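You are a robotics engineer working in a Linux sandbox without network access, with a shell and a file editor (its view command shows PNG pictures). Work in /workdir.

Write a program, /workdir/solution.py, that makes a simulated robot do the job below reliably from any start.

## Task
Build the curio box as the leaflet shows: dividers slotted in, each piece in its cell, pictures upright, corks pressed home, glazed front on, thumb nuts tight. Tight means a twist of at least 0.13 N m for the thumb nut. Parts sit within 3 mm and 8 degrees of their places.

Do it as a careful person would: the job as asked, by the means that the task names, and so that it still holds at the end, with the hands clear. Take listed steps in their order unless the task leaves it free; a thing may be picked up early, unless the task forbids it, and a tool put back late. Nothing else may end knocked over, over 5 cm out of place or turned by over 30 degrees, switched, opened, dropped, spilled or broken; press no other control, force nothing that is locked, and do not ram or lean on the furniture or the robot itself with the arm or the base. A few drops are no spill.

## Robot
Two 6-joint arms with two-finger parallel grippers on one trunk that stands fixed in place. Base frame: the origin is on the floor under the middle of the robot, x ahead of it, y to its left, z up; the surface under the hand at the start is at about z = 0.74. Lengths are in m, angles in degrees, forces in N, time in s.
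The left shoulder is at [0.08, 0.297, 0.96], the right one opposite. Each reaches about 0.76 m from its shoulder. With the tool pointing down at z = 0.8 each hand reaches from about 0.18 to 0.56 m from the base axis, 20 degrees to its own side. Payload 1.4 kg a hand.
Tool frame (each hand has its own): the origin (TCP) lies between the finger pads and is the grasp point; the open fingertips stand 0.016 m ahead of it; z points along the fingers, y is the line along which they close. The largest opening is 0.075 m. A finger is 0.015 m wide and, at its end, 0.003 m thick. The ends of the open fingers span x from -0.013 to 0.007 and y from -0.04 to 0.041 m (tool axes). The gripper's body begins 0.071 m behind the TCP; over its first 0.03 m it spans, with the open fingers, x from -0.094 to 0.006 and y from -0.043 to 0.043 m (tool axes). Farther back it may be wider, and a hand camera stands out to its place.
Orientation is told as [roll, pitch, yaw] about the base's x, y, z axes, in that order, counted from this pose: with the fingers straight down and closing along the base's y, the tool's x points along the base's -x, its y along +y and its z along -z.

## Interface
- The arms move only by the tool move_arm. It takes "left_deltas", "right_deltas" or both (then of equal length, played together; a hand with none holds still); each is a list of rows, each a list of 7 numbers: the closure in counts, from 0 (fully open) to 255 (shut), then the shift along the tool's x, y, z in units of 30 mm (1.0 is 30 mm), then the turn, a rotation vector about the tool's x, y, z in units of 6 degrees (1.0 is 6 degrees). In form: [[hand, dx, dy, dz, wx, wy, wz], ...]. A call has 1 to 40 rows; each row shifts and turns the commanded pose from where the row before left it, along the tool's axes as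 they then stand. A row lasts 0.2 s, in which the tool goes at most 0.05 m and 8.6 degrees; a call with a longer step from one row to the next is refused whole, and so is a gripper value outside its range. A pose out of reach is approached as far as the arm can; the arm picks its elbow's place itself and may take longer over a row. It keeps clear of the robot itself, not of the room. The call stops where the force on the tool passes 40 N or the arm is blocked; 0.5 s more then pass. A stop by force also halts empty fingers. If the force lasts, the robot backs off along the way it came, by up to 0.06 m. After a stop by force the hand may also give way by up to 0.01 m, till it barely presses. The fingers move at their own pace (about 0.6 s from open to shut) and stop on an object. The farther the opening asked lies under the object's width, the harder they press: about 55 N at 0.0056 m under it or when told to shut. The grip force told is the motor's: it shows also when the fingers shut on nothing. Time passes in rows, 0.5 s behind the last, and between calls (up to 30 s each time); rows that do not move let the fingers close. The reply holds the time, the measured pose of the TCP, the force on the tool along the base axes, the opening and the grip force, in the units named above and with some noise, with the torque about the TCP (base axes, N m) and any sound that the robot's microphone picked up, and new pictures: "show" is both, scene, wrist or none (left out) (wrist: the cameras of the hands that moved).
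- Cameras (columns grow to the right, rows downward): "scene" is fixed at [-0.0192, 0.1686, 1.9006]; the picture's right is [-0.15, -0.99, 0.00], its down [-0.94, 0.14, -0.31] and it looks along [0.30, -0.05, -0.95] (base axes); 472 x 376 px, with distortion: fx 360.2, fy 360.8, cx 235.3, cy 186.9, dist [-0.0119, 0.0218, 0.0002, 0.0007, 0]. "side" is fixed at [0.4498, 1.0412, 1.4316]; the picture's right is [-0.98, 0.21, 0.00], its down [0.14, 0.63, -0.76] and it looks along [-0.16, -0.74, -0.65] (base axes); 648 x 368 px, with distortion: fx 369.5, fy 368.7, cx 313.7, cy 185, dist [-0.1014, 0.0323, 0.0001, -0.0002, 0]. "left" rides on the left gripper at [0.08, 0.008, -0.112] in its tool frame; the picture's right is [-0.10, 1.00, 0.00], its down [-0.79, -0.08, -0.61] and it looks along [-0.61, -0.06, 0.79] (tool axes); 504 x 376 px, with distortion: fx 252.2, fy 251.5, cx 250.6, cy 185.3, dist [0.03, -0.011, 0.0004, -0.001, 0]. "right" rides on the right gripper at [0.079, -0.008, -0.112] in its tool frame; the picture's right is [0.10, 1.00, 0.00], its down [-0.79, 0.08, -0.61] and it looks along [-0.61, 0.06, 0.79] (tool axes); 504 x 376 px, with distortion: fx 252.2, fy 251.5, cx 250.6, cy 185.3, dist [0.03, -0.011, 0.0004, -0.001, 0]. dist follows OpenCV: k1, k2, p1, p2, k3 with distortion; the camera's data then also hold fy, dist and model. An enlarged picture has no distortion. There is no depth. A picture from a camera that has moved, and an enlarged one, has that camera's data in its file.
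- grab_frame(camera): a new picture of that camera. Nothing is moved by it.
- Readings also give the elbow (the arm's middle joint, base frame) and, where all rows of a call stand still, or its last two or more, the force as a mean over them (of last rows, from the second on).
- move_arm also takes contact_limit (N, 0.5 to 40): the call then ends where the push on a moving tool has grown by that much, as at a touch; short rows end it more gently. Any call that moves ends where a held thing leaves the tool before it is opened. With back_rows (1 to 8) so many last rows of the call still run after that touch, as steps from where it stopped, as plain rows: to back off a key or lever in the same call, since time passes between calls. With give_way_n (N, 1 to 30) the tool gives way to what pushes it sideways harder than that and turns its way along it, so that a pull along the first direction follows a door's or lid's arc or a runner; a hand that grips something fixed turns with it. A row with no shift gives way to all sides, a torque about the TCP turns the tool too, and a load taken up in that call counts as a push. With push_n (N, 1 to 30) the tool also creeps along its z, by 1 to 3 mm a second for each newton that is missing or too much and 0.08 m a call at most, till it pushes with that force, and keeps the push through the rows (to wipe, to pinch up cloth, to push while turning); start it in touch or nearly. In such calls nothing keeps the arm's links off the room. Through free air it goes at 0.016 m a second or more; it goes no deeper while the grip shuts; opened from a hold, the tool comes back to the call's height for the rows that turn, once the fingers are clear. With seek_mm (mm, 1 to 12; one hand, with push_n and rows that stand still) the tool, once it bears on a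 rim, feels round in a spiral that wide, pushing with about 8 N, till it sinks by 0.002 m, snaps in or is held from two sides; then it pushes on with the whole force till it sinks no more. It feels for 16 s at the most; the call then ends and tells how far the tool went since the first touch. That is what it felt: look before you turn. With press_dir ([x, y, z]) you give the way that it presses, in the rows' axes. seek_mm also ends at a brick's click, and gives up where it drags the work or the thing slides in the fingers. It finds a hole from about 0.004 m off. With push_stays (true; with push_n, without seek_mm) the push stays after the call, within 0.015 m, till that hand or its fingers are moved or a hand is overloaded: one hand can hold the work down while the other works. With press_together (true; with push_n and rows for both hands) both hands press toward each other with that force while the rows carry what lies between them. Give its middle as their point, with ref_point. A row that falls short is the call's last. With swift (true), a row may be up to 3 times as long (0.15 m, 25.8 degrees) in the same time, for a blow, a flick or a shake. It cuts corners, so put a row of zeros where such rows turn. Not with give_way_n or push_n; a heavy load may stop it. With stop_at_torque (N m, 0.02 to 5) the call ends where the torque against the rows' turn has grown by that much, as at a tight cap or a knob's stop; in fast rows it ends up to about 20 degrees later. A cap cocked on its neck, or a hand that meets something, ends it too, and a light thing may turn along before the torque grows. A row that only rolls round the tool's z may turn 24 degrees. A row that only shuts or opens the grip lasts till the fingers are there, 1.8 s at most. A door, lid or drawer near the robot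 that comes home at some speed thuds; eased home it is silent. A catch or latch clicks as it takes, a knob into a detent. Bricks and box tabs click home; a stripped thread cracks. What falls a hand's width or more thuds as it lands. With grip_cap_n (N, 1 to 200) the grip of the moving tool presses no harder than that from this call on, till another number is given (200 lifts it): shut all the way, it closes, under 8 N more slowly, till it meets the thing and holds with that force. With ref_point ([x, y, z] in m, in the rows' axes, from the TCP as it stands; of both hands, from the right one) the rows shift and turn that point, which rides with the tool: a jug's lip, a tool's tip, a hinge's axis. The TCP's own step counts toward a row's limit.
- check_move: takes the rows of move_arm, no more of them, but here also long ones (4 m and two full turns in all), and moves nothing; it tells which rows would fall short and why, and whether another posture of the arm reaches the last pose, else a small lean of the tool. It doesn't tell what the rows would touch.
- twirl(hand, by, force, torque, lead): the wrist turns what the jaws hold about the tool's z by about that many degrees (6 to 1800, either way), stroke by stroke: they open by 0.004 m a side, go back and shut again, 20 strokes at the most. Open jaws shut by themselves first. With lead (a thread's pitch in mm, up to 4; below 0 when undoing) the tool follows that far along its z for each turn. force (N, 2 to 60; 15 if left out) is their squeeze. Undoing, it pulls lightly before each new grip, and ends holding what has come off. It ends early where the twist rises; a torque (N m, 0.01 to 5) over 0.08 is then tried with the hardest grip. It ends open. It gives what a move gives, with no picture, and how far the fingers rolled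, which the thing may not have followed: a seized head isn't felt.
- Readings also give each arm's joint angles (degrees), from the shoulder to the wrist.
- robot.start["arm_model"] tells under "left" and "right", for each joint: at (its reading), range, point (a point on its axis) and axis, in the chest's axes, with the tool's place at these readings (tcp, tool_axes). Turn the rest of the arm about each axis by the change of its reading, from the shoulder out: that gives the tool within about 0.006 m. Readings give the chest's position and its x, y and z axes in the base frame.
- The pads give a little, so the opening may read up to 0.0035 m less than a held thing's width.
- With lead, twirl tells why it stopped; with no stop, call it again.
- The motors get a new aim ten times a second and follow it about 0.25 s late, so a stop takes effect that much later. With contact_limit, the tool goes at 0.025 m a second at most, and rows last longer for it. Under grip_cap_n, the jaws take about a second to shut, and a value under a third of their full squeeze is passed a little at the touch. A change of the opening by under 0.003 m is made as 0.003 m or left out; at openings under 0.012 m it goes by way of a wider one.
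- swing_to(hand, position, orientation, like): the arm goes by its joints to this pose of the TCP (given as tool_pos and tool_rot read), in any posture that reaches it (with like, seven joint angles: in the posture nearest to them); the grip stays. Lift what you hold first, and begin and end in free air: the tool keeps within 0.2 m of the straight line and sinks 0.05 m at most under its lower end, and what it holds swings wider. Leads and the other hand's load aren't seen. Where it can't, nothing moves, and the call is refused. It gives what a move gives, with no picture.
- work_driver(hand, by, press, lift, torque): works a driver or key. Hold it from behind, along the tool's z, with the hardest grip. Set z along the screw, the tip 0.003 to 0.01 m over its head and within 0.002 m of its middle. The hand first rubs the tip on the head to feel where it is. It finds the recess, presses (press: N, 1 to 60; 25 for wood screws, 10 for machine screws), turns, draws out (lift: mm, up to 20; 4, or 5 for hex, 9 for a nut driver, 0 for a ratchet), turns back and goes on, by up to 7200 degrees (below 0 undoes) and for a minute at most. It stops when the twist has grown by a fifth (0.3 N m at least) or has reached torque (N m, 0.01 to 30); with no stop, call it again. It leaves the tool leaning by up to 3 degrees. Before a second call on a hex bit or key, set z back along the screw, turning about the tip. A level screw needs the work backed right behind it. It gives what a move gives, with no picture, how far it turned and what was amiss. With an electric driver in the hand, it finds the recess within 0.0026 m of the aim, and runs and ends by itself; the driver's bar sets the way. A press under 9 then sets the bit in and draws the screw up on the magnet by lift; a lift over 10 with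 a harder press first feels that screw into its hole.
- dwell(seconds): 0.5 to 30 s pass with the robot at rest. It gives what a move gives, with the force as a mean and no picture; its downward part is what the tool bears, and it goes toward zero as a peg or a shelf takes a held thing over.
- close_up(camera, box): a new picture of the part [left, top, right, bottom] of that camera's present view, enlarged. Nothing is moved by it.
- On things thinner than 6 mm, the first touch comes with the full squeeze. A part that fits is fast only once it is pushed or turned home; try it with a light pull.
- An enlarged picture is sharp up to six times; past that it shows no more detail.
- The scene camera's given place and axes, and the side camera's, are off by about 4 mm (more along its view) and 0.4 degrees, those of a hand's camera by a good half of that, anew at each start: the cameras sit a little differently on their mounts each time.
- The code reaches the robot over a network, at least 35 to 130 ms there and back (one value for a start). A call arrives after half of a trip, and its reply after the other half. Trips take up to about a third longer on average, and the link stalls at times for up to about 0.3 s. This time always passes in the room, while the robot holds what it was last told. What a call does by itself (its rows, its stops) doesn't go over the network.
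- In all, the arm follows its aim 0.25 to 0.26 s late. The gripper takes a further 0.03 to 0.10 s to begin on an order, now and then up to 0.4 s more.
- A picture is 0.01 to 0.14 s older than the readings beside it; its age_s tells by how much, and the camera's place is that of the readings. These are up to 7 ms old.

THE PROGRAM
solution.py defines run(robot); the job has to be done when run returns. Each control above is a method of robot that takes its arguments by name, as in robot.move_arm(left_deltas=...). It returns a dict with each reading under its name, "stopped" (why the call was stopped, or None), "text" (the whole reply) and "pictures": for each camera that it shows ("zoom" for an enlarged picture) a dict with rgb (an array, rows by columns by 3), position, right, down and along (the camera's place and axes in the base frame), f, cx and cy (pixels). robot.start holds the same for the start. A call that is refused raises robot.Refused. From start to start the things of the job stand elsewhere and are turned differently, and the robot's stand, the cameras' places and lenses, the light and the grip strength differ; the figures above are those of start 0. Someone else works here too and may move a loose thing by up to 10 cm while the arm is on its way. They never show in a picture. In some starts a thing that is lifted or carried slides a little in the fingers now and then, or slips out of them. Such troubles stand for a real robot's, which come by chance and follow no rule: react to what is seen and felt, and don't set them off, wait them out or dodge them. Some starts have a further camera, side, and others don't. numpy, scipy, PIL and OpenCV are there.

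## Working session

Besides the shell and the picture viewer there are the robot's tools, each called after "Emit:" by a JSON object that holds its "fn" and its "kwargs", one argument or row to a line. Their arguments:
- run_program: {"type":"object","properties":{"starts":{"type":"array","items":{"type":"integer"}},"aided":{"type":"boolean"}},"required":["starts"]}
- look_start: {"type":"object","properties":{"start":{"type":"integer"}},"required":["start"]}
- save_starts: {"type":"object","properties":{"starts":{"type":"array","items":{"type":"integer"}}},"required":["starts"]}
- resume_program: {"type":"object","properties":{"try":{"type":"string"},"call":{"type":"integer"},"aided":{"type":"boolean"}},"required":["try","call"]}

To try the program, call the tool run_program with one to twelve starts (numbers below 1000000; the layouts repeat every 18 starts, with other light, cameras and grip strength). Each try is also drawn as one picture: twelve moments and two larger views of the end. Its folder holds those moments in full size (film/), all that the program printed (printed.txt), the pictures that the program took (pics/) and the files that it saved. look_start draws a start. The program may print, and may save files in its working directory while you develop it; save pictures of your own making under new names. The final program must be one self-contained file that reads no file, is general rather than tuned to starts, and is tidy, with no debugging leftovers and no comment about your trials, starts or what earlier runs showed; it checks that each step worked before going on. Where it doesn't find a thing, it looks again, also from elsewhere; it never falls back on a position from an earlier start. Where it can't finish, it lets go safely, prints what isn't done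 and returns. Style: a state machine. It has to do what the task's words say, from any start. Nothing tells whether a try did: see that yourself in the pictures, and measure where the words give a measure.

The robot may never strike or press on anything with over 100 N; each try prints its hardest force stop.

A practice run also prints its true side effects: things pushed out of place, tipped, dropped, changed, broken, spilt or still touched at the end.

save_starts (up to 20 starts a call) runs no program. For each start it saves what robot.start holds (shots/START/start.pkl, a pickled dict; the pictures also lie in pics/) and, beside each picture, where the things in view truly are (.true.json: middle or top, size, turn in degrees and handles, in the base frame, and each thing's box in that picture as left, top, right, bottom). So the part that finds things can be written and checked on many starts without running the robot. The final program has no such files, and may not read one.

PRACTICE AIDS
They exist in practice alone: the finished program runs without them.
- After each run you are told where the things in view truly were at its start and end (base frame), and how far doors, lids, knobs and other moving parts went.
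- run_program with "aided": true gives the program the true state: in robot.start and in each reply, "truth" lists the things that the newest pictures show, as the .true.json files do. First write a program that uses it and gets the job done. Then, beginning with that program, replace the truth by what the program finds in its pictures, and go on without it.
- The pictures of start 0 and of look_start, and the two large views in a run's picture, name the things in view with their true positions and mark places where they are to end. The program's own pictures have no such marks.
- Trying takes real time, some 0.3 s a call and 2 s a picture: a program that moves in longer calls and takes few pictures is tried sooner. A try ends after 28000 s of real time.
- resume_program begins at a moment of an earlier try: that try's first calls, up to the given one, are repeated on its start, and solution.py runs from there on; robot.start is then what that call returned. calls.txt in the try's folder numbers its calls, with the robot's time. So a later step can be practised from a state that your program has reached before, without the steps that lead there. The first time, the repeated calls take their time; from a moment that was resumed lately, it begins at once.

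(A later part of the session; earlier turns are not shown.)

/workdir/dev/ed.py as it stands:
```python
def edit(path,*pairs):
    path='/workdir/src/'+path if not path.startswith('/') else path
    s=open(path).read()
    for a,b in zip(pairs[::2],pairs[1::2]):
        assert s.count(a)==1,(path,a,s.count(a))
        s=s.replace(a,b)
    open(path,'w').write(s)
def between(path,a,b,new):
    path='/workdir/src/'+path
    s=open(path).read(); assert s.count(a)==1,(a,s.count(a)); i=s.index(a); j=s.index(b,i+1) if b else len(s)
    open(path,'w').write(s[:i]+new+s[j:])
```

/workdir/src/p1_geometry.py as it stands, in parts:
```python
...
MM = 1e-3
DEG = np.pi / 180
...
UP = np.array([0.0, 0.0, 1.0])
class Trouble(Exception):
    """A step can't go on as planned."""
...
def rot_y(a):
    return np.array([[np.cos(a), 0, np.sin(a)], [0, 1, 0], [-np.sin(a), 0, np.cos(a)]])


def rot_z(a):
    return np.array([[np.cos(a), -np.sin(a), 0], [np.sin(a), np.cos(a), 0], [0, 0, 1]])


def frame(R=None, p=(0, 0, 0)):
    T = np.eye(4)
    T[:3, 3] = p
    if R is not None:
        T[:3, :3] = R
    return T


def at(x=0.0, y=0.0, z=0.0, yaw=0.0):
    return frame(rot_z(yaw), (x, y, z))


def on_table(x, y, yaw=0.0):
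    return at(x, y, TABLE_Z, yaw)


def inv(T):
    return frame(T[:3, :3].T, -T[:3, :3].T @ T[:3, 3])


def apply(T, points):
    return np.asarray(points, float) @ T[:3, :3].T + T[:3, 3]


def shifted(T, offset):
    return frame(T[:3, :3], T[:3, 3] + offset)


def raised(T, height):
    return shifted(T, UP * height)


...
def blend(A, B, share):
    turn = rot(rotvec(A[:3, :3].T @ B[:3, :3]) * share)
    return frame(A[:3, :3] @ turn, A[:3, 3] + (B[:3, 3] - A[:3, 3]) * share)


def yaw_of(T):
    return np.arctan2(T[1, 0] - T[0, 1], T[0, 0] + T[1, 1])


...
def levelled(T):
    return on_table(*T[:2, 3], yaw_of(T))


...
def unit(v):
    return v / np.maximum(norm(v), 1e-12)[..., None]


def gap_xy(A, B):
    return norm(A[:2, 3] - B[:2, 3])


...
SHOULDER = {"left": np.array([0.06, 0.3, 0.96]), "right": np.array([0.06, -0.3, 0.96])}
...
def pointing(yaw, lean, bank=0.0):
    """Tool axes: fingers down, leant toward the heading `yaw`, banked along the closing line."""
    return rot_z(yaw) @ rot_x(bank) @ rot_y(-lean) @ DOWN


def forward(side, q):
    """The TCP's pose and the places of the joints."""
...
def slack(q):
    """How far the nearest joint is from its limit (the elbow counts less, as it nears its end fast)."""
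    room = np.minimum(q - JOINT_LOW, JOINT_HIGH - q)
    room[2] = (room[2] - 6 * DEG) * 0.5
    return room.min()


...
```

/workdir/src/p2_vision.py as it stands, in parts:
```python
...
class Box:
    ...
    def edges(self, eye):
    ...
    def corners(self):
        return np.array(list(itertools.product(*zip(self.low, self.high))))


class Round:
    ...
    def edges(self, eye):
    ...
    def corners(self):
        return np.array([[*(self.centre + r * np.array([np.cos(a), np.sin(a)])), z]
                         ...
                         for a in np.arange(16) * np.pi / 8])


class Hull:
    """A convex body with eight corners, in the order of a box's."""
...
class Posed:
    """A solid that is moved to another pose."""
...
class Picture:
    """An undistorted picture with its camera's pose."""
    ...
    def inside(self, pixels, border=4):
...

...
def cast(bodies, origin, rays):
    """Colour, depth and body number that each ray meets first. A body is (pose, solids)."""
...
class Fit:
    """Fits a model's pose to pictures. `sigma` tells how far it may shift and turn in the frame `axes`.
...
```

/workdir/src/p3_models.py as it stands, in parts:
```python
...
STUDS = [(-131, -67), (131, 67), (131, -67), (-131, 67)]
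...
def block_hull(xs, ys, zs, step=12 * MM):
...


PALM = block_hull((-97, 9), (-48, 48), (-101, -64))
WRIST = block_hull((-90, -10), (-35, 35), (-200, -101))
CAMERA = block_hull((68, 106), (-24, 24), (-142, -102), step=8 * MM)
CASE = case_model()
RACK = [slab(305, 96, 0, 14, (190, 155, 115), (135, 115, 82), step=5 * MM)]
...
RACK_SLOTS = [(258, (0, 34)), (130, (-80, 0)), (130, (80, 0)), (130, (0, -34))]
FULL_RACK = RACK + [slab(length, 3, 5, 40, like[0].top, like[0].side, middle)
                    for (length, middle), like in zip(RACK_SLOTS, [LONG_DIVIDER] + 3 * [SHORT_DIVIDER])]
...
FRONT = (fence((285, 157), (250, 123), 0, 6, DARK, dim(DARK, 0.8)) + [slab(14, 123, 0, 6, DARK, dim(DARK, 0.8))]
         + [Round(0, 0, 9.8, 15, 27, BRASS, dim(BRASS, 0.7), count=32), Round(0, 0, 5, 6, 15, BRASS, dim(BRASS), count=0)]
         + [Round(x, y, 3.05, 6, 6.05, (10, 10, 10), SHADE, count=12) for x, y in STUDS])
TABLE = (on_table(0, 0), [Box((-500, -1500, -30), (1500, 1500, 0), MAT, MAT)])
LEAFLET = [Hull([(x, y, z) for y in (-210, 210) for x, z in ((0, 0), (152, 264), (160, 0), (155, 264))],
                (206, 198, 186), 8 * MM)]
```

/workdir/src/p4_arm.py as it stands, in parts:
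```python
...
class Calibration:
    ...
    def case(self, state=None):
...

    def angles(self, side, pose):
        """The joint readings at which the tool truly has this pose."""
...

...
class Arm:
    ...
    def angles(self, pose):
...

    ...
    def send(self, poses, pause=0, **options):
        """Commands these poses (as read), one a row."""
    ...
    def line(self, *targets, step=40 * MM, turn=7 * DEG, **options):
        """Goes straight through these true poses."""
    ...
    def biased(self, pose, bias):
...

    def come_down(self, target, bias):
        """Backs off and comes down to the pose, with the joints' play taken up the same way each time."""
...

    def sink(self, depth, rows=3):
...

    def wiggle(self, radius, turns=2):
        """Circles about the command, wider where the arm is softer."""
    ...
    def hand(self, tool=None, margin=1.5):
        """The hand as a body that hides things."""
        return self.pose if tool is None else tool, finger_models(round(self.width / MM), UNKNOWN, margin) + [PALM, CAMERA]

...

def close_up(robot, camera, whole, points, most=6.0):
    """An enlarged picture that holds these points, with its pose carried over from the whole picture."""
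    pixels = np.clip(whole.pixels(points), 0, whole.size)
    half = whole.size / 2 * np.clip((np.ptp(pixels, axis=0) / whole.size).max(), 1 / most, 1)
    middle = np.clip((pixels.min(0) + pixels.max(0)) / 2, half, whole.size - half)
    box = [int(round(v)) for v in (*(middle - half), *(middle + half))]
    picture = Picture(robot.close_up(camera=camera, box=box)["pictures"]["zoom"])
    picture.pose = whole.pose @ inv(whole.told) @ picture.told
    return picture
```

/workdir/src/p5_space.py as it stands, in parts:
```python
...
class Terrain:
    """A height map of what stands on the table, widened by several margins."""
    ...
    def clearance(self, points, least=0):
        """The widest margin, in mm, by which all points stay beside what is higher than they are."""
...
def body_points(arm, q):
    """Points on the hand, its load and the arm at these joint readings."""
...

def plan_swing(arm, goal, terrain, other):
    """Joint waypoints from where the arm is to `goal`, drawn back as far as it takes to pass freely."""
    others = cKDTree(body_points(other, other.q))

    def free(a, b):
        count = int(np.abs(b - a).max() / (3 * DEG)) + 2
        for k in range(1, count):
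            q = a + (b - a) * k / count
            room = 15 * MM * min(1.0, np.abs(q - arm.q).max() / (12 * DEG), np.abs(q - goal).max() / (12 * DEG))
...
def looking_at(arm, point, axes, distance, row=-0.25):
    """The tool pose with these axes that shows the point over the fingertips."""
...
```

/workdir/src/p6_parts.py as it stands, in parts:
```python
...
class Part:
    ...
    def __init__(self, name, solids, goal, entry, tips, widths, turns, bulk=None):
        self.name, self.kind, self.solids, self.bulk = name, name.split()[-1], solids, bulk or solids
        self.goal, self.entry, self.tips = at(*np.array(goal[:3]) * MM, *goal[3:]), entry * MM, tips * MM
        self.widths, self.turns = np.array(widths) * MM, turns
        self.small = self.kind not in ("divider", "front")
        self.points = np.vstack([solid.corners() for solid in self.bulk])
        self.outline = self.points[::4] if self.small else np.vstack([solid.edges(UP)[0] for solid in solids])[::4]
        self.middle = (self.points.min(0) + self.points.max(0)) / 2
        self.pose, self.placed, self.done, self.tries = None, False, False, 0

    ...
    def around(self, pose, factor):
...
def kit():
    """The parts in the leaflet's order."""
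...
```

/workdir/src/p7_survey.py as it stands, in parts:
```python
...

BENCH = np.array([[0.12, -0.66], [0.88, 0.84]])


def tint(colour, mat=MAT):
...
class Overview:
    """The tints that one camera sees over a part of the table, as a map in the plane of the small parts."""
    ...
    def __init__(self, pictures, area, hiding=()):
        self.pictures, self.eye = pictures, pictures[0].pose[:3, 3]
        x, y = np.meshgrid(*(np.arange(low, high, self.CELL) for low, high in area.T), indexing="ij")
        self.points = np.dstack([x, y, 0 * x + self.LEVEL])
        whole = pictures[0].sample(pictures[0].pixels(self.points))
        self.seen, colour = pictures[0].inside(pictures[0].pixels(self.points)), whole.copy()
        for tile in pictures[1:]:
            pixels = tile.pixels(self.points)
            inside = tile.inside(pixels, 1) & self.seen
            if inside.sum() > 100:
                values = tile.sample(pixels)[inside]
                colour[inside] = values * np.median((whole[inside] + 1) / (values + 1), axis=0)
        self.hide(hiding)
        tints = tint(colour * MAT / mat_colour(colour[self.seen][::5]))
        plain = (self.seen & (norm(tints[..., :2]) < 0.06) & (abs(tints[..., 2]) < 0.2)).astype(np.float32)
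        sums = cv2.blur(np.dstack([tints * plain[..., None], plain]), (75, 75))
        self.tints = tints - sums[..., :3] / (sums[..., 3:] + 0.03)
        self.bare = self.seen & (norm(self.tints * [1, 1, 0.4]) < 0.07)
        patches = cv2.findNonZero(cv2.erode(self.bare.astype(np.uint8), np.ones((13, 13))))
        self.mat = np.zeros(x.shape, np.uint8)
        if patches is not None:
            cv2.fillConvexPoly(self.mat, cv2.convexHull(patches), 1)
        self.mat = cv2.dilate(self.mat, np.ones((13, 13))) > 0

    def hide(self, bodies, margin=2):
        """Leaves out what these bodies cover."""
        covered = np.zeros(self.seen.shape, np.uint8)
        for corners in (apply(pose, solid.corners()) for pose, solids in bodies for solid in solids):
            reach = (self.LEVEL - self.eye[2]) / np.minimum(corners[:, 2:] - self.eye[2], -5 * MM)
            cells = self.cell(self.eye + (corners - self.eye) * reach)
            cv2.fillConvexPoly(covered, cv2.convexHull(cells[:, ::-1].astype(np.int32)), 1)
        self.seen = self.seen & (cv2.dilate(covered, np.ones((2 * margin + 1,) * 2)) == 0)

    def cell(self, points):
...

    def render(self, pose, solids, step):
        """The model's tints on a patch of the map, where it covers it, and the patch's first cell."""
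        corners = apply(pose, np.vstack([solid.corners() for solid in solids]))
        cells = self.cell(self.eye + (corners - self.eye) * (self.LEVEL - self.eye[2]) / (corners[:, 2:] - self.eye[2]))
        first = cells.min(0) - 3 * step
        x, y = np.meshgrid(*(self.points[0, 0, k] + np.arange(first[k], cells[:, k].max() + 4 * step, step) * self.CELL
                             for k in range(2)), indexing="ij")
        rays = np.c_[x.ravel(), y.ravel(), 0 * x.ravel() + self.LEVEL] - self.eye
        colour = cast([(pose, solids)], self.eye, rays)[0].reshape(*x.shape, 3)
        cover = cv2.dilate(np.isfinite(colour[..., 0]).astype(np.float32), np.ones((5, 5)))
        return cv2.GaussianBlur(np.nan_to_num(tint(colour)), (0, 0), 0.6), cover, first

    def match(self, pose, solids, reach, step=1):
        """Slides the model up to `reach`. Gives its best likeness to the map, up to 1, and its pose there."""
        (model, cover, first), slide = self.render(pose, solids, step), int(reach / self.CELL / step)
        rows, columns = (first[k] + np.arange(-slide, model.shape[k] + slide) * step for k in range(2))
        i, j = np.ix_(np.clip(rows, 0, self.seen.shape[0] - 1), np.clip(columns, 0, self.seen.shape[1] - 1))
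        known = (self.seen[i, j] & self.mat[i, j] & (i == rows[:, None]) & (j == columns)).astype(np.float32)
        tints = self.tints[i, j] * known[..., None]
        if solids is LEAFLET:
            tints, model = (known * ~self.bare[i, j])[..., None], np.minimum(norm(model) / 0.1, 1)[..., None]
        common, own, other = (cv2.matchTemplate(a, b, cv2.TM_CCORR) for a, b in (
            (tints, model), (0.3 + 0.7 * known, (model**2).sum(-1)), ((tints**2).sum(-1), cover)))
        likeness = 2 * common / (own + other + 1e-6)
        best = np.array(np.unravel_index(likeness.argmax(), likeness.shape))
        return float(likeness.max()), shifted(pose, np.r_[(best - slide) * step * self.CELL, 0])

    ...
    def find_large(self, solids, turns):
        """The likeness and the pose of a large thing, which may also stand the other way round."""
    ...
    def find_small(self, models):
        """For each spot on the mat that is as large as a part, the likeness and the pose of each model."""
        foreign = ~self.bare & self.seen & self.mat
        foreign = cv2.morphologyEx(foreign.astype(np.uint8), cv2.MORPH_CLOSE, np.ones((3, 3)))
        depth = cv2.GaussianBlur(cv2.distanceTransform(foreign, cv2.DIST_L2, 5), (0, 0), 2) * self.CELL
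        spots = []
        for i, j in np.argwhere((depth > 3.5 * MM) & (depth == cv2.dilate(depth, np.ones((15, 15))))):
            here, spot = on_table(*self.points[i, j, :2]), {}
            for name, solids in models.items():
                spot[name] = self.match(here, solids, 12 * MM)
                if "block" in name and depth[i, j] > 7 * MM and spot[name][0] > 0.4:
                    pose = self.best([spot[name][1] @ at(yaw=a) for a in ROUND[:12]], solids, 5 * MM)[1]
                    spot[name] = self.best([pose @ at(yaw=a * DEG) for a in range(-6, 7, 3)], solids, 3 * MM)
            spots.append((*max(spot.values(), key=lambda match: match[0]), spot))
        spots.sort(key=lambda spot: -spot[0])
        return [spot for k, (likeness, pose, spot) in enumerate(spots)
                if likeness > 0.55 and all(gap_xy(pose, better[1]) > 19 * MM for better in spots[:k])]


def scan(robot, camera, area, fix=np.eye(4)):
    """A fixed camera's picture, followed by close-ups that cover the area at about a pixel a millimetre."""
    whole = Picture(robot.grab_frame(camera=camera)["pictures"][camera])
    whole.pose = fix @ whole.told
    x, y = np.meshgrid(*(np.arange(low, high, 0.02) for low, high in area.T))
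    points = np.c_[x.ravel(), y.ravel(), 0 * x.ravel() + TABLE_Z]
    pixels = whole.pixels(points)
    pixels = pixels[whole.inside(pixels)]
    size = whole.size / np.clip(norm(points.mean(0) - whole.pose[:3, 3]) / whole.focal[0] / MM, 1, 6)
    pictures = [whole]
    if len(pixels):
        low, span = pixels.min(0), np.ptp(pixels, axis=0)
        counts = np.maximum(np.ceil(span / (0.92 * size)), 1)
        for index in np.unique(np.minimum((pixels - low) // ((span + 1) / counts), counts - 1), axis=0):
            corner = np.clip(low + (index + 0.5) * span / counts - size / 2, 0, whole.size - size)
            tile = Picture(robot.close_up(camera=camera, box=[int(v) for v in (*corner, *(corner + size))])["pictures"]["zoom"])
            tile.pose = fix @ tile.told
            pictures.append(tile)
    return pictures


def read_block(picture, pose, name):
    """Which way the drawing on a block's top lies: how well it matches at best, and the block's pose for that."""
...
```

```bash
cd /workdir; python3 - <<'E'
import sys; sys.path.insert(0,'dev')
from ed import *
edit('p6_parts.py','solid.edges(UP)[0]','solid.edges(np.ones(3))[0]')
edit('p4_arm.py','margin) + [PALM, CAMERA]','margin) + [PALM]')
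edit('p3_models.py','TABLE = (on_table','PLATE = (on_table(0, 0), [block_hull((-120, 168), (-445, 445), (100, 123))])\nTABLE = (on_table')
between('p7_survey.py','        patches = cv2.findNonZero','    def hide(','''
    def keep_to_mat(self):
        """Leaves out what lies beyond the mat's outline, and returns that outline's inside."""
        patches = cv2.findNonZero(cv2.erode(self.bare.astype(np.uint8), np.ones((13, 13))))
        mat = np.zeros(self.seen.shape, np.uint8)
        if patches is not None:
            cv2.fillConvexPoly(mat, cv2.convexHull(patches), 1)
        self.seen &= cv2.dilate(mat, np.ones((13, 13))) > 0
        return mat

''')
edit('p7_survey.py','(self.seen[i, j] & self.mat[i, j] & ','(self.seen[i, j] & ','~self.bare & self.seen & self.mat','~self.bare & self.seen',
'''    def render(self, pose''','''    def share(self, mask, point):
        """How much of a small patch around the point, as the camera sees it, the mask holds."""
        i, j = np.clip(self.cell(self.eye + (point - self.eye) * (self.LEVEL - self.eye[2]) / (point - self.eye)[2]),
                       4, np.subtract(mask.shape, 5))
        return mask[i - 4:i + 5, j - 4:j + 5].mean()

    def render(self, pose''',
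'''BENCH = np.array([[0.12, -0.66], [0.88, 0.84]])
''','''BENCH = np.array([[0.12, -0.66], [0.88, 0.84]])
HALF_TURN = np.arange(18) * 10 * DEG
''',
'def scan(robot, camera, area, fix=np.eye(4)):\n    """A fixed camera\'s picture, followed by close-ups that cover the area at about a pixel a millimetre."""\n    whole = Picture(robot.grab_frame(camera=camera)["pictures"][camera])\n    whole.pose = fix @ whole.told\n',
'def scan(robot, whole, area):\n    """The scene camera\'s picture, followed by close-ups that cover the area at about a pixel a millimetre."""\n',
'''            tile = Picture(robot.close_up(camera=camera, box=[int(v) for v in (*corner, *(corner + size))])["pictures"]["zoom"])
            tile.pose = fix @ tile.told
            pictures.append(tile)
''','''            pictures.append(enlarged(robot, "scene", whole, corner, corner + size))
''')
between('p4_arm.py','def close_up(robot',None,'''def enlarged(robot, camera, whole, low, high):
    """A part of a camera's view, with its pose carried over from the whole picture."""
    picture = Picture(robot.close_up(camera=camera, box=[int(round(v)) for v in (*low, *high)])["pictures"]["zoom"])
    picture.pose = whole.pose @ inv(whole.told) @ picture.told
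    return picture


def close_up(robot, camera, whole, points):
    """An enlarged picture that holds these points."""
    pixels = np.clip(whole.pixels(points), 0, whole.size)
    half = whole.size / 2 * np.clip((np.ptp(pixels, axis=0) / whole.size).max(), 1 / 6, 1)
    middle = np.clip((pixels.min(0) + pixels.max(0)) / 2, half, whole.size - half)
    return enlarged(robot, camera, whole, middle - half, middle + half)
''')
edit('p5_space.py','''def plan_swing(''','''def arm_body(arm):
    """The whole arm as a body that hides things."""
    places = forward(arm.side, arm.q)[1]
    cube = block_hull(*[(-45, 45)] * 3).corners()
    links = [Hull(np.vstack([a + cube, b + cube]) / MM) for a, b in zip(places[1:], places[2:])]
    return np.eye(4), links + [Posed(arm.pose, solid) for solid in arm.hand()[1] + [WRIST, CAMERA]]


def plan_swing(''')
E
cat > src/p8_bench.py <<'E'


# ---------------------------------------------------------------------------------------------
# What is known of the bench

class Bench:
    """The poses of the case, the rack, the leaflet and the parts, and the ways to measure them."""

    def __init__(self, robot):
        self.robot, self.parts = robot, kit()
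        self.case = self.rack = self.leaflet = None
        self.fix, self.spaces, self.empty = np.eye(4), np.zeros((0, 3)), []

    def missing(self):
        return [part for part in self.parts if part.pose is None]

    def others(self, but=None):
        return [part for part in self.parts if part is not but and part.pose is not None]

    def bodies(self, but=None):
        return [(self.case, CASE), (self.rack, RACK)] + [(part.pose, part.bulk) for part in self.others(but)]

    def scenery(self, part):
        """The bodies that a picture of this part may show beside it."""
        return [TABLE] + [body for body in self.bodies(part) if gap_xy(body[0], part.pose) < 0.1 + 0.2 * (len(body[1]) != 1)
                          or body[1] is RACK]

    def terrain(self, but=None):
        return Terrain(self.bodies(but), self.leaflet) if self.leaflet is not None else Terrain([], on_table(0.8, 0))

    def marks(self):
        """The case with the large parts that are built in."""
        return CASE + [Posed(part.goal, solid) for part in self.parts if part.placed and not part.small
                       for solid in part.solids]

    def in_case(self, pose):
        return (np.abs((inv(self.case) @ pose)[:2, 3]) < [0.135, 0.072]).all()

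    def in_rack(self, pose):
        return (np.abs((inv(self.rack) @ pose)[:2, 3]) < [0.15, 0.048]).all()

    def move_case(self, pose):
        for part in self.others() if self.case is not None else ():
            if self.in_case(part.pose):
                part.pose = pose @ inv(self.case) @ part.pose
        self.case = pose

    def move_rack(self, pose):
        if self.rack is None:
            for part, (_, (x, y)) in zip(self.parts, RACK_SLOTS):
                part.pose = pose @ at(x * MM, y * MM, 5 * MM)
        else:
            for part in self.others():
                if part.kind == "divider" and self.in_rack(part.pose):
                    part.pose = pose @ inv(self.rack) @ part.pose
        self.rack = pose

    def move_all(self, change):
        """Corrects all that the scene camera has told."""
        self.fix, self.case, self.rack, self.leaflet = (change @ pose for pose in (self.fix, self.case, self.rack, self.leaflet))
        self.spaces = apply(change, self.spaces)
        for part in self.others():
            part.pose = change @ part.pose

    def scene(self):
        picture = Picture(self.robot.grab_frame(camera="scene")["pictures"]["scene"])
        picture.pose = self.fix @ picture.told
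        return picture

    def find_case(self, whole, hiding):
        """Finds the case in the scene picture. The first time, its size also tells the camera's true height."""
        view = Overview([whole], BENCH, hiding)
        view.keep_to_mat()
        contents = [Posed(part.goal, solid) for part in self.parts if part.placed and part.small for solid in part.solids]
        likeness, pose = view.find_large(self.marks() + contents, HALF_TURN if self.case is None else [yaw_of(self.case)])
        zoom = close_up(self.robot, "scene", whole, apply(pose, block_hull((-160, 160), (-95, 95), (0, 60)).corners()))
        fit = Fit([zoom], pose, self.marks(), [TABLE, (pose, contents)],
                  [0.005, 0.005, 0.01 if self.case is None else 1e-4, 1e-3, 1e-3, 0.03], reach=12)
        note("find_case", likeness, fit.score, inv(pose) @ fit.pose, inv(pose if self.case is None else self.case) @ fit.pose)  #D
        if likeness < 0.5 or fit.score < 0.35:
            raise Trouble("the case isn't found")
        if self.case is None:
            self.fix = levelled(fit.pose) @ inv(fit.pose)
            whole.pose = self.fix @ whole.told
        self.move_case(levelled(fit.pose))

    def survey(self, arms):
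        """Finds everything that the scene camera shows."""
        whole, hiding = self.scene(), [PLATE] + [arm_body(arm) for arm in arms]
        self.find_case(whole, hiding)
        view = Overview(scan(self.robot, whole, BENCH), BENCH, hiding)
        inland = cv2.erode(view.keep_to_mat(), np.ones((31, 31)), borderValue=0) > 0
        self.spaces = view.points[::20, ::20][inland[::20, ::20]]
        view.hide([(self.case, self.marks())])
        likeness, rack = view.find_large(FULL_RACK, HALF_TURN if self.rack is None else [yaw_of(self.rack)])
        if likeness < 0.5:
            raise Trouble("the rack isn't found")
        self.move_rack(rack)
        view.hide([(rack, FULL_RACK)], 3)
        front = next(part for part in self.parts if part.kind == "front")
        if not front.placed:
            likeness, pose = view.find_large(FRONT, HALF_TURN)
            front.pose = pose if likeness > 0.5 else None
            view.hide([(pose, FRONT_PANE)] * (likeness > 0.5), 3)
        if self.leaflet is None:
            self.leaflet = view.find_large(LEAFLET, [0.0])[1]
        view.hide([(self.leaflet, LEAFLET)], 3)
        self.assign(view, [part for part in self.parts if part.small and not part.placed])

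    def assign(self, view, parts):
        """Shares out the spots in a view among these parts. A part whose place is hidden stays where it was."""
        spots = [spot for spot in view.find_small({part.name: part.solids for part in parts})
                 if all(gap_xy(pose, max(spot.values(), key=lambda match: match[0])[1]) > 0.012 for pose in self.empty)]
        scores = np.full((len(parts), len(spots) + len(parts)), 0.58)
        for row, part in zip(scores, parts):
            row[:len(spots)] = [likeness + 0.06 * (part.pose is not None and gap_xy(part.pose, pose) < 0.02)
                                for likeness, pose in (spot[part.name] for spot in spots)]
        for part, column in zip(parts, linear_sum_assignment(scores, maximize=True)[1]):
            if column < len(spots):
                part.pose = spots[column][part.name][1]
                if part.kind == "block":
                    picture = min(view.pictures[1:] or view.pictures,
                                  key=lambda tile: np.abs(tile.pixels(part.pose[:3, 3]) / tile.size - 0.5).max())
                    part.pose = read_block(picture, part.pose, part.name)[1]
            elif part.pose is not None and view.share(view.seen, apply(part.pose, part.middle)) > 0.7:
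                part.pose = None
        note("assign", len(spots), [p.name for p in parts if p.pose is None], np.sort(scores.max(1))[:3])  #D

    def disturbed(self):
        """Whether the scene picture shows bare mat where something should be."""
        view = Overview([self.scene()], BENCH)
        points = [apply(part.pose, part.middle) for part in self.others() if part.small]
        points += [apply(self.case, [x, y, 0.02]) for x in (-0.12, 0.12) for y in (-0.055, 0.055)]
        points += [apply(self.rack, [x, y, 0.012]) for x in (-0.135, 0.135) for y in (-0.03, 0.03)]
        points += [apply(part.pose, [x, y, 0.006]) for part in self.others() if part.kind == "front"
                   for x in (-0.133, 0.133) for y in (-0.07, 0.07)]
        shares = [view.share(view.bare, point) for point in points]
        if max(shares) > 0.4: note("disturbed", max(shares), points[int(np.argmax(shares))] / MM)  #D
        return max(shares) > 0.65

    def sight(self, arm, hiding=()):
        """A picture of the hand's camera and the tool's pose, both set right by the case that the picture shows."""
        picture = arm.picture()
        scenery = [TABLE, arm.hand(), *hiding] + [(part.pose, part.bulk) for part in self.parts if part.placed and part.small]
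        best = None
        for reach in (9, 26):
            fit = Fit([picture], self.case, self.marks(), scenery, np.array([0.004] * 3 + [0.01] * 3) * reach / 9,
                      axes=arm.pose, reach=reach, rounds=(4, 3, 2, 2))
            best = fit if best is None or fit.score > best.score + 0.05 else best
            if best.score > 0.55:
                break
        self.score = best.score, best.count  #D
        if best.score < 0.45: keep("sight", picture, best, scenery)  #D
        if best.score < 0.3:
            raise Trouble("the hand's camera doesn't show the case where it was")
        fix = self.case @ inv(best.pose)
        picture.pose = fix @ picture.pose
        return picture, fix @ arm.pose

    def follow_case(self, arm, tool, share=1.0):
        """Moves the case toward where the arm's readings put it, given the tool's pose from a sight."""
        self.move_case(blend(self.case, levelled(frame(self.case[:3, :3], (arm.pose @ inv(tool) @ self.case)[:3, 3])), share))

    def close_fit(self, arm, picture, tool, part, pose, sigma, scenery=(), depths=(-4, -2, 2, 4)):
        """Fits a small part to a close-up. `sigma` holds in the tool's axes."""
        zoom = close_up(self.robot, arm.side, picture, part.around(pose, 1.3))
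        middle = apply(pose, part.middle)
        variants = [shifted(pose, unit(middle - zoom.pose[:3, 3]) * depth * MM) for depth in depths]
        fit = Fit([zoom], pose, part.bulk, [arm.hand(tool, 1.0), *scenery], sigma, axes=frame(tool[:3, :3], middle),
                  reach=24, blind=True, rounds=(5, 4, 3, 2), variants=variants)
        if fit.score < 0.45: keep("close", zoom, fit, [arm.hand(tool, 1.0), *scenery])  #D
        return fit
E
cat > src/p9_insert.py <<'E'


# ---------------------------------------------------------------------------------------------
# Feeding a held part into its place

class Insertion:
    """Guides a held part by sight. Poses called `relative` are told from the part's goal.

    For a large part, the other arm is the `helper`: its camera shows from the side how the part hangs in the fingers.
    """

    def __init__(self, bench, arm, helper, part, held, goal):
        self.bench, self.arm, self.helper, self.part, self.held, self.goal = bench, arm, helper, part, held, goal
        self.depth, self.bias, self.tool = part.entry - part.goal[2, 3], np.zeros(6), arm.pose

    def tool_at(self, relative):
        return self.goal @ relative @ inv(self.held)

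    def helper_pose(self, terrain):
        """The pose from which the other hand has the best view of the part, clear of the working arm."""
        arm, helper, part = self.arm, self.helper, self.part
        busy = cKDTree(np.vstack([body_points(arm, arm.angles(self.tool_at(at(z=z)))) for z in (0, 0.04, 0.09)]))
        marks = apply(raised(self.goal, self.depth), part.outline[::1 + len(part.outline) // 60])
        holder = (self.tool_at(at(z=self.depth)), arm.hand()[1] + [WRIST, CAMERA])
        face = self.goal[:3, 1] if part.kind == "divider" else UP
        options = []
        for yaw, lean, distance, row in itertools.product(np.arange(0, 131, 15) * np.sign(SHOULDER[arm.side][1]),
                                                          (0, 12, 24, 36, 48), (0.29, 0.33, 0.38), (-0.15, -0.36)):
            pose = looking_at(helper, marks.mean(0), pointing(yaw * DEG, lean * DEG), distance, row)
            q, camera = helper.angles(pose), pose @ helper.calibration.mounts[helper.side]
            if slack(q) < 6 * DEG or camera[0, 3] < 0.15:
                continue
            body = body_points(helper, q)
            if terrain.clearance(body - UP * 0.02, 12) and busy.query(body[::3])[0].min() > 0.055:
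                local, rays = apply(inv(camera), marks), marks - camera[:3, 3]
                seen = np.mean((np.abs(local[:, :2] / local[:, 2:]) < [0.93, 0.7]).all(1)
                               & (cast([holder, helper.hand(pose)], camera[:3, 3], rays)[1] > 1))
                options.append((seen**2 * min(abs(unit(rays.mean(0)) @ face), 0.55) / distance**0.5, pose))
        note("helper", len(options), max([o[0] for o in options] + [0]))  #D
        return max(options, key=lambda option: option[0])[1] if options else None

    def look(self, wide=False):
        """The part's relative pose."""
        picture, self.tool = self.bench.sight(self.arm, [(self.arm.pose @ self.held, self.part.bulk)])
        if not self.part.small:
            self.fit_large(picture, wide)
        elif wide:
            pose = self.tool @ self.held
            fit = self.bench.close_fit(self.arm, picture, self.tool, self.part, pose, [0.002, 0.0005, 0.002, 0.01, 0.03, 0.01])
            note("  in hand", fit.score, inv(self.tool) @ fit.pose @ inv(self.held))  #D
            if fit.score > 0.6 and np.abs(apply(fit.pose, self.part.points) - apply(pose, self.part.points)).max() > 1.2 * MM:
                self.held = inv(self.tool) @ fit.pose
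        relative = inv(self.goal) @ self.tool @ self.held
        note("  look", relative, self.bench.score, self.arm.force)  #D
        return relative

    def fit_large(self, picture, wide):
        """Measures how a large part hangs in the fingers."""
        bench, part, tool = self.bench, self.part, self.tool
        pictures, holder = [picture], (tool, self.arm.hand()[1] + [CAMERA])
        scenery = [TABLE, (bench.case, bench.marks()), holder]
        if self.helper:
            side, stand = bench.sight(self.helper, [holder, (tool @ self.held, part.bulk)])
            pictures.insert(0, close_up(bench.robot, self.helper.side, side, part.around(tool @ self.held, [1.1, 1.1, 1.4])))
            scenery.append(self.helper.hand(stand))
        variants = [tool @ frame(rot_y(a * DEG)) @ self.held for a in (-12, -9, -6, -4, -2, 2, 4, 6, 9, 12)]
        fit = Fit(pictures, tool @ self.held, part.solids, scenery, [0.004, 0.001, 0.004, 0.01, 0.05, 0.005], axes=tool,
                  reach=14 if wide else 0, rounds=(6, 4, 3, 2, 2), blind=part.kind == "divider", variants=variants)
        note("  large", fit.score, fit.count, inv(tool) @ fit.pose @ inv(self.held))  #D
        if wide or fit.score < 0.5: keep("large", pictures[0], fit, scenery)  #D
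        if fit.score > 0.4:
            self.held = inv(tool) @ fit.pose

    def align(self, wanted, probes, tolerance):
        """Comes down again and again, learning the arm's error, till the probes are where `wanted` puts them."""
        self.arm.line(raised(self.tool_at(wanted), 0.009))
        for gain in (1.0, 0.8, 0.6, 0.5, 0.5, 0.4, 0.4, 0.4):
            self.arm.come_down(self.tool_at(wanted), self.bias)
            reached = self.look()
            if (np.abs(apply(reached, probes) - apply(wanted, probes)) < np.multiply(tolerance, MM)).all():
                break
            self.bias += (self.arm.angles(self.tool_at(wanted)) - self.arm.angles(self.tool)) * gain

    def command(self, poses):
        self.arm.send([self.arm.biased(self.tool_at(relative), self.bias) for relative in poses])

    def drop_in(self):
        """Lowers the part straight into its seat, feeling round where it bears on the rim. Tells whether it is in."""
        arm, kind = self.arm, self.part.kind
        probes = np.array([(x, y, 0) for x, y in {"front": STUDS, "block": [(-15, -20), (15, 20)]}.get(kind, [(0, 0)])]) * MM
        self.align(at(z=self.depth + 3 * MM), probes, (0.45, 0.45, 2) if len(probes) == 1 else (0.65, 0.65, 2.5))
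        arm.sink(8 * MM)
        for radius in (2, 3.2, 4.5, None):
            if apply(self.look(), probes)[:, 2].max() < max(self.depth - 2 * MM, self.depth / 2):
                break
            if radius is None:
                return False
            arm.wiggle(radius * MM)
        arm.sink(self.depth, 4)
        for _ in range(3):
            arm.wiggle(2 * MM, 1)
            if apply(self.look(), probes)[:, 2].max() < 1.5 * MM + 0.5 * MM * (kind == "front"):
                return True
            arm.sink(3 * MM)
        return False

    def slot_in(self):
        """Feeds a divider in, first the end near the hand, then the other one. Tells whether it is down."""
        grip, half = inv(self.held), self.part.points[:, 0].max()
        end = np.sign(grip[0, 3] if abs(grip[0, 3]) > 0.012 else grip[0, 0])
        ends = np.array([[end * half, 0, 0], [-end * half, 0, 0]])

        def posed(back, aside, height, rise, swing=0.0):
            """The near end drawn back, aside and over the rim; the far end higher and swung aside (all in mm)."""
            turn = rot_z(-end * swing * MM / 2 / half) @ rot_y(end * rise * MM / 2 / half)
            return at(end * (half - back * MM), aside * MM, self.depth + height * MM) @ frame(turn) @ at(-end * half)

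        def heights():
            return (apply(self.look(), ends)[:, 2] - self.depth) / MM

        def to_and_fro(amount):
            return amount * np.array([1, 1, -1, -1, 1, 1, -1, -1, 0])

        self.align(posed(1, 0, 3, 7), ends, [(0.9, 0.35, 2), (3, 0.9, 3)])
        self.command([posed(1, 0, height, 7) for height in (0, -2, -4)])
        for amount in (3, 4.5, 6, None):
            if heights()[0] < -1.5:
                break
            if amount is None:
                return False
            self.command([posed(1, aside, -4, 7) for aside in to_and_fro(amount)])
        self.command([posed(back, 0, -5, rise) for back, rise in ((-2, 7), (-3, 5), (-3, 2), (-3, 0), (-3, -2))])
        for amount in (4, 7, 10, 13, None):
            now = heights()
            if now[1] < -1.5:
                break
            if amount is None:
                return False
            self.command([posed(-3, 0, -5, -2, swing) for swing in to_and_fro(amount)])
        for _ in range(8):
            self.command([posed(0, 0, height, 0) for height in np.linspace(now.mean(), now.mean() - 12, 4)[1:]])
            before, now = now, heights()
            if now.mean() > before.mean() - 2:
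                if now.max() < 4 - self.depth / MM:
                    return True
                self.arm.wiggle(2 * MM)
        return False
E
```

```text
(no output)
```

```bash
cd /workdir; ls; ls src dev exp | head -120; wc -l src/*.py; cat dev/build.sh; cat dev/ed.py
```

```text
__pycache__
dev
exp
mont.py
pics
runs
shots
solution.py
src
start0
v
dev:
__pycache__
ak.py
b.sh
base.py
build.sh
case18.pkl
casem.py
ck_cork.pkl
ck_front.pkl
ck_nut0.pkl
ck_nut25.pkl
ck_nuts.pkl
ck_twirl.pkl
det.pkl
ed.py
faces.pkl
kin.py
kin_obs.pkl
lib.py
obs11.pkl
plot.py
sheet.py
t1.py
t10.py
t11.py
t12.py
t13.py
t14.py
t15.py
t16.py
t17.py
t18.py
t19.py
t2.py
t20.py
t21.py
t22.py
t23.py
t24.py
t25.py
t26.py
t27.py
t28.py
t29.py
t3.py
t30.py
t31.py
t32.py
t33.py
t34.py
t35.py
t36.py
t37.py
t38.py
t39.py
t4.py
t40.py
t41.py
t42.py
t43.py
t44.py
t45.py
t46.py
t5.py
t6.py
t7.py
t8.py
t9.py
tools.py
vis.py

exp:
common.py
common2.py
common3.py
common4.py
e1.py
e10.py
e11.py
e12.py
e13.py
e14.py
e15.py
e16.py
e17.py
e18.py
e2.py
e3.py
e4.py
e5.py
e6.py
e7.py
e8.py
e9.py

src:
p1_geometry.py
p2_vision.py
p3_models.py
p4_arm.py
p5_space.py
p6_parts.py
p7_survey.py
p8_bench.py
p9_insert.py
  184 src/p1_geometry.py
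  326 src/p2_vision.py
  111 src/p3_models.py
  211 src/p4_arm.py
  104 src/p5_space.py
  153 src/p6_parts.py
  163 src/p7_survey.py
  172 src/p8_bench.py
  147 src/p9_insert.py
 1571 total
#!/bin/bash
cd /workdir; cat src/p*.py > dev/lib.py
cat dev/lib.py "$@" > solution.py
python3 -m py_compile solution.py
def edit(path,*pairs):
    path='/workdir/src/'+path if not path.startswith('/') else path
    s=open(path).read()
    for a,b in zip(pairs[::2],pairs[1::2]):
        assert s.count(a)==1,(path,a,s.count(a))
        s=s.replace(a,b)
    open(path,'w').write(s)
def between(path,a,b,new):
    path='/workdir/src/'+path
    s=open(path).read(); assert s.count(a)==1,(a,s.count(a)); i=s.index(a); j=s.index(b,i+1) if b else len(s)
    open(path,'w').write(s[:i]+new+s[j:])
```

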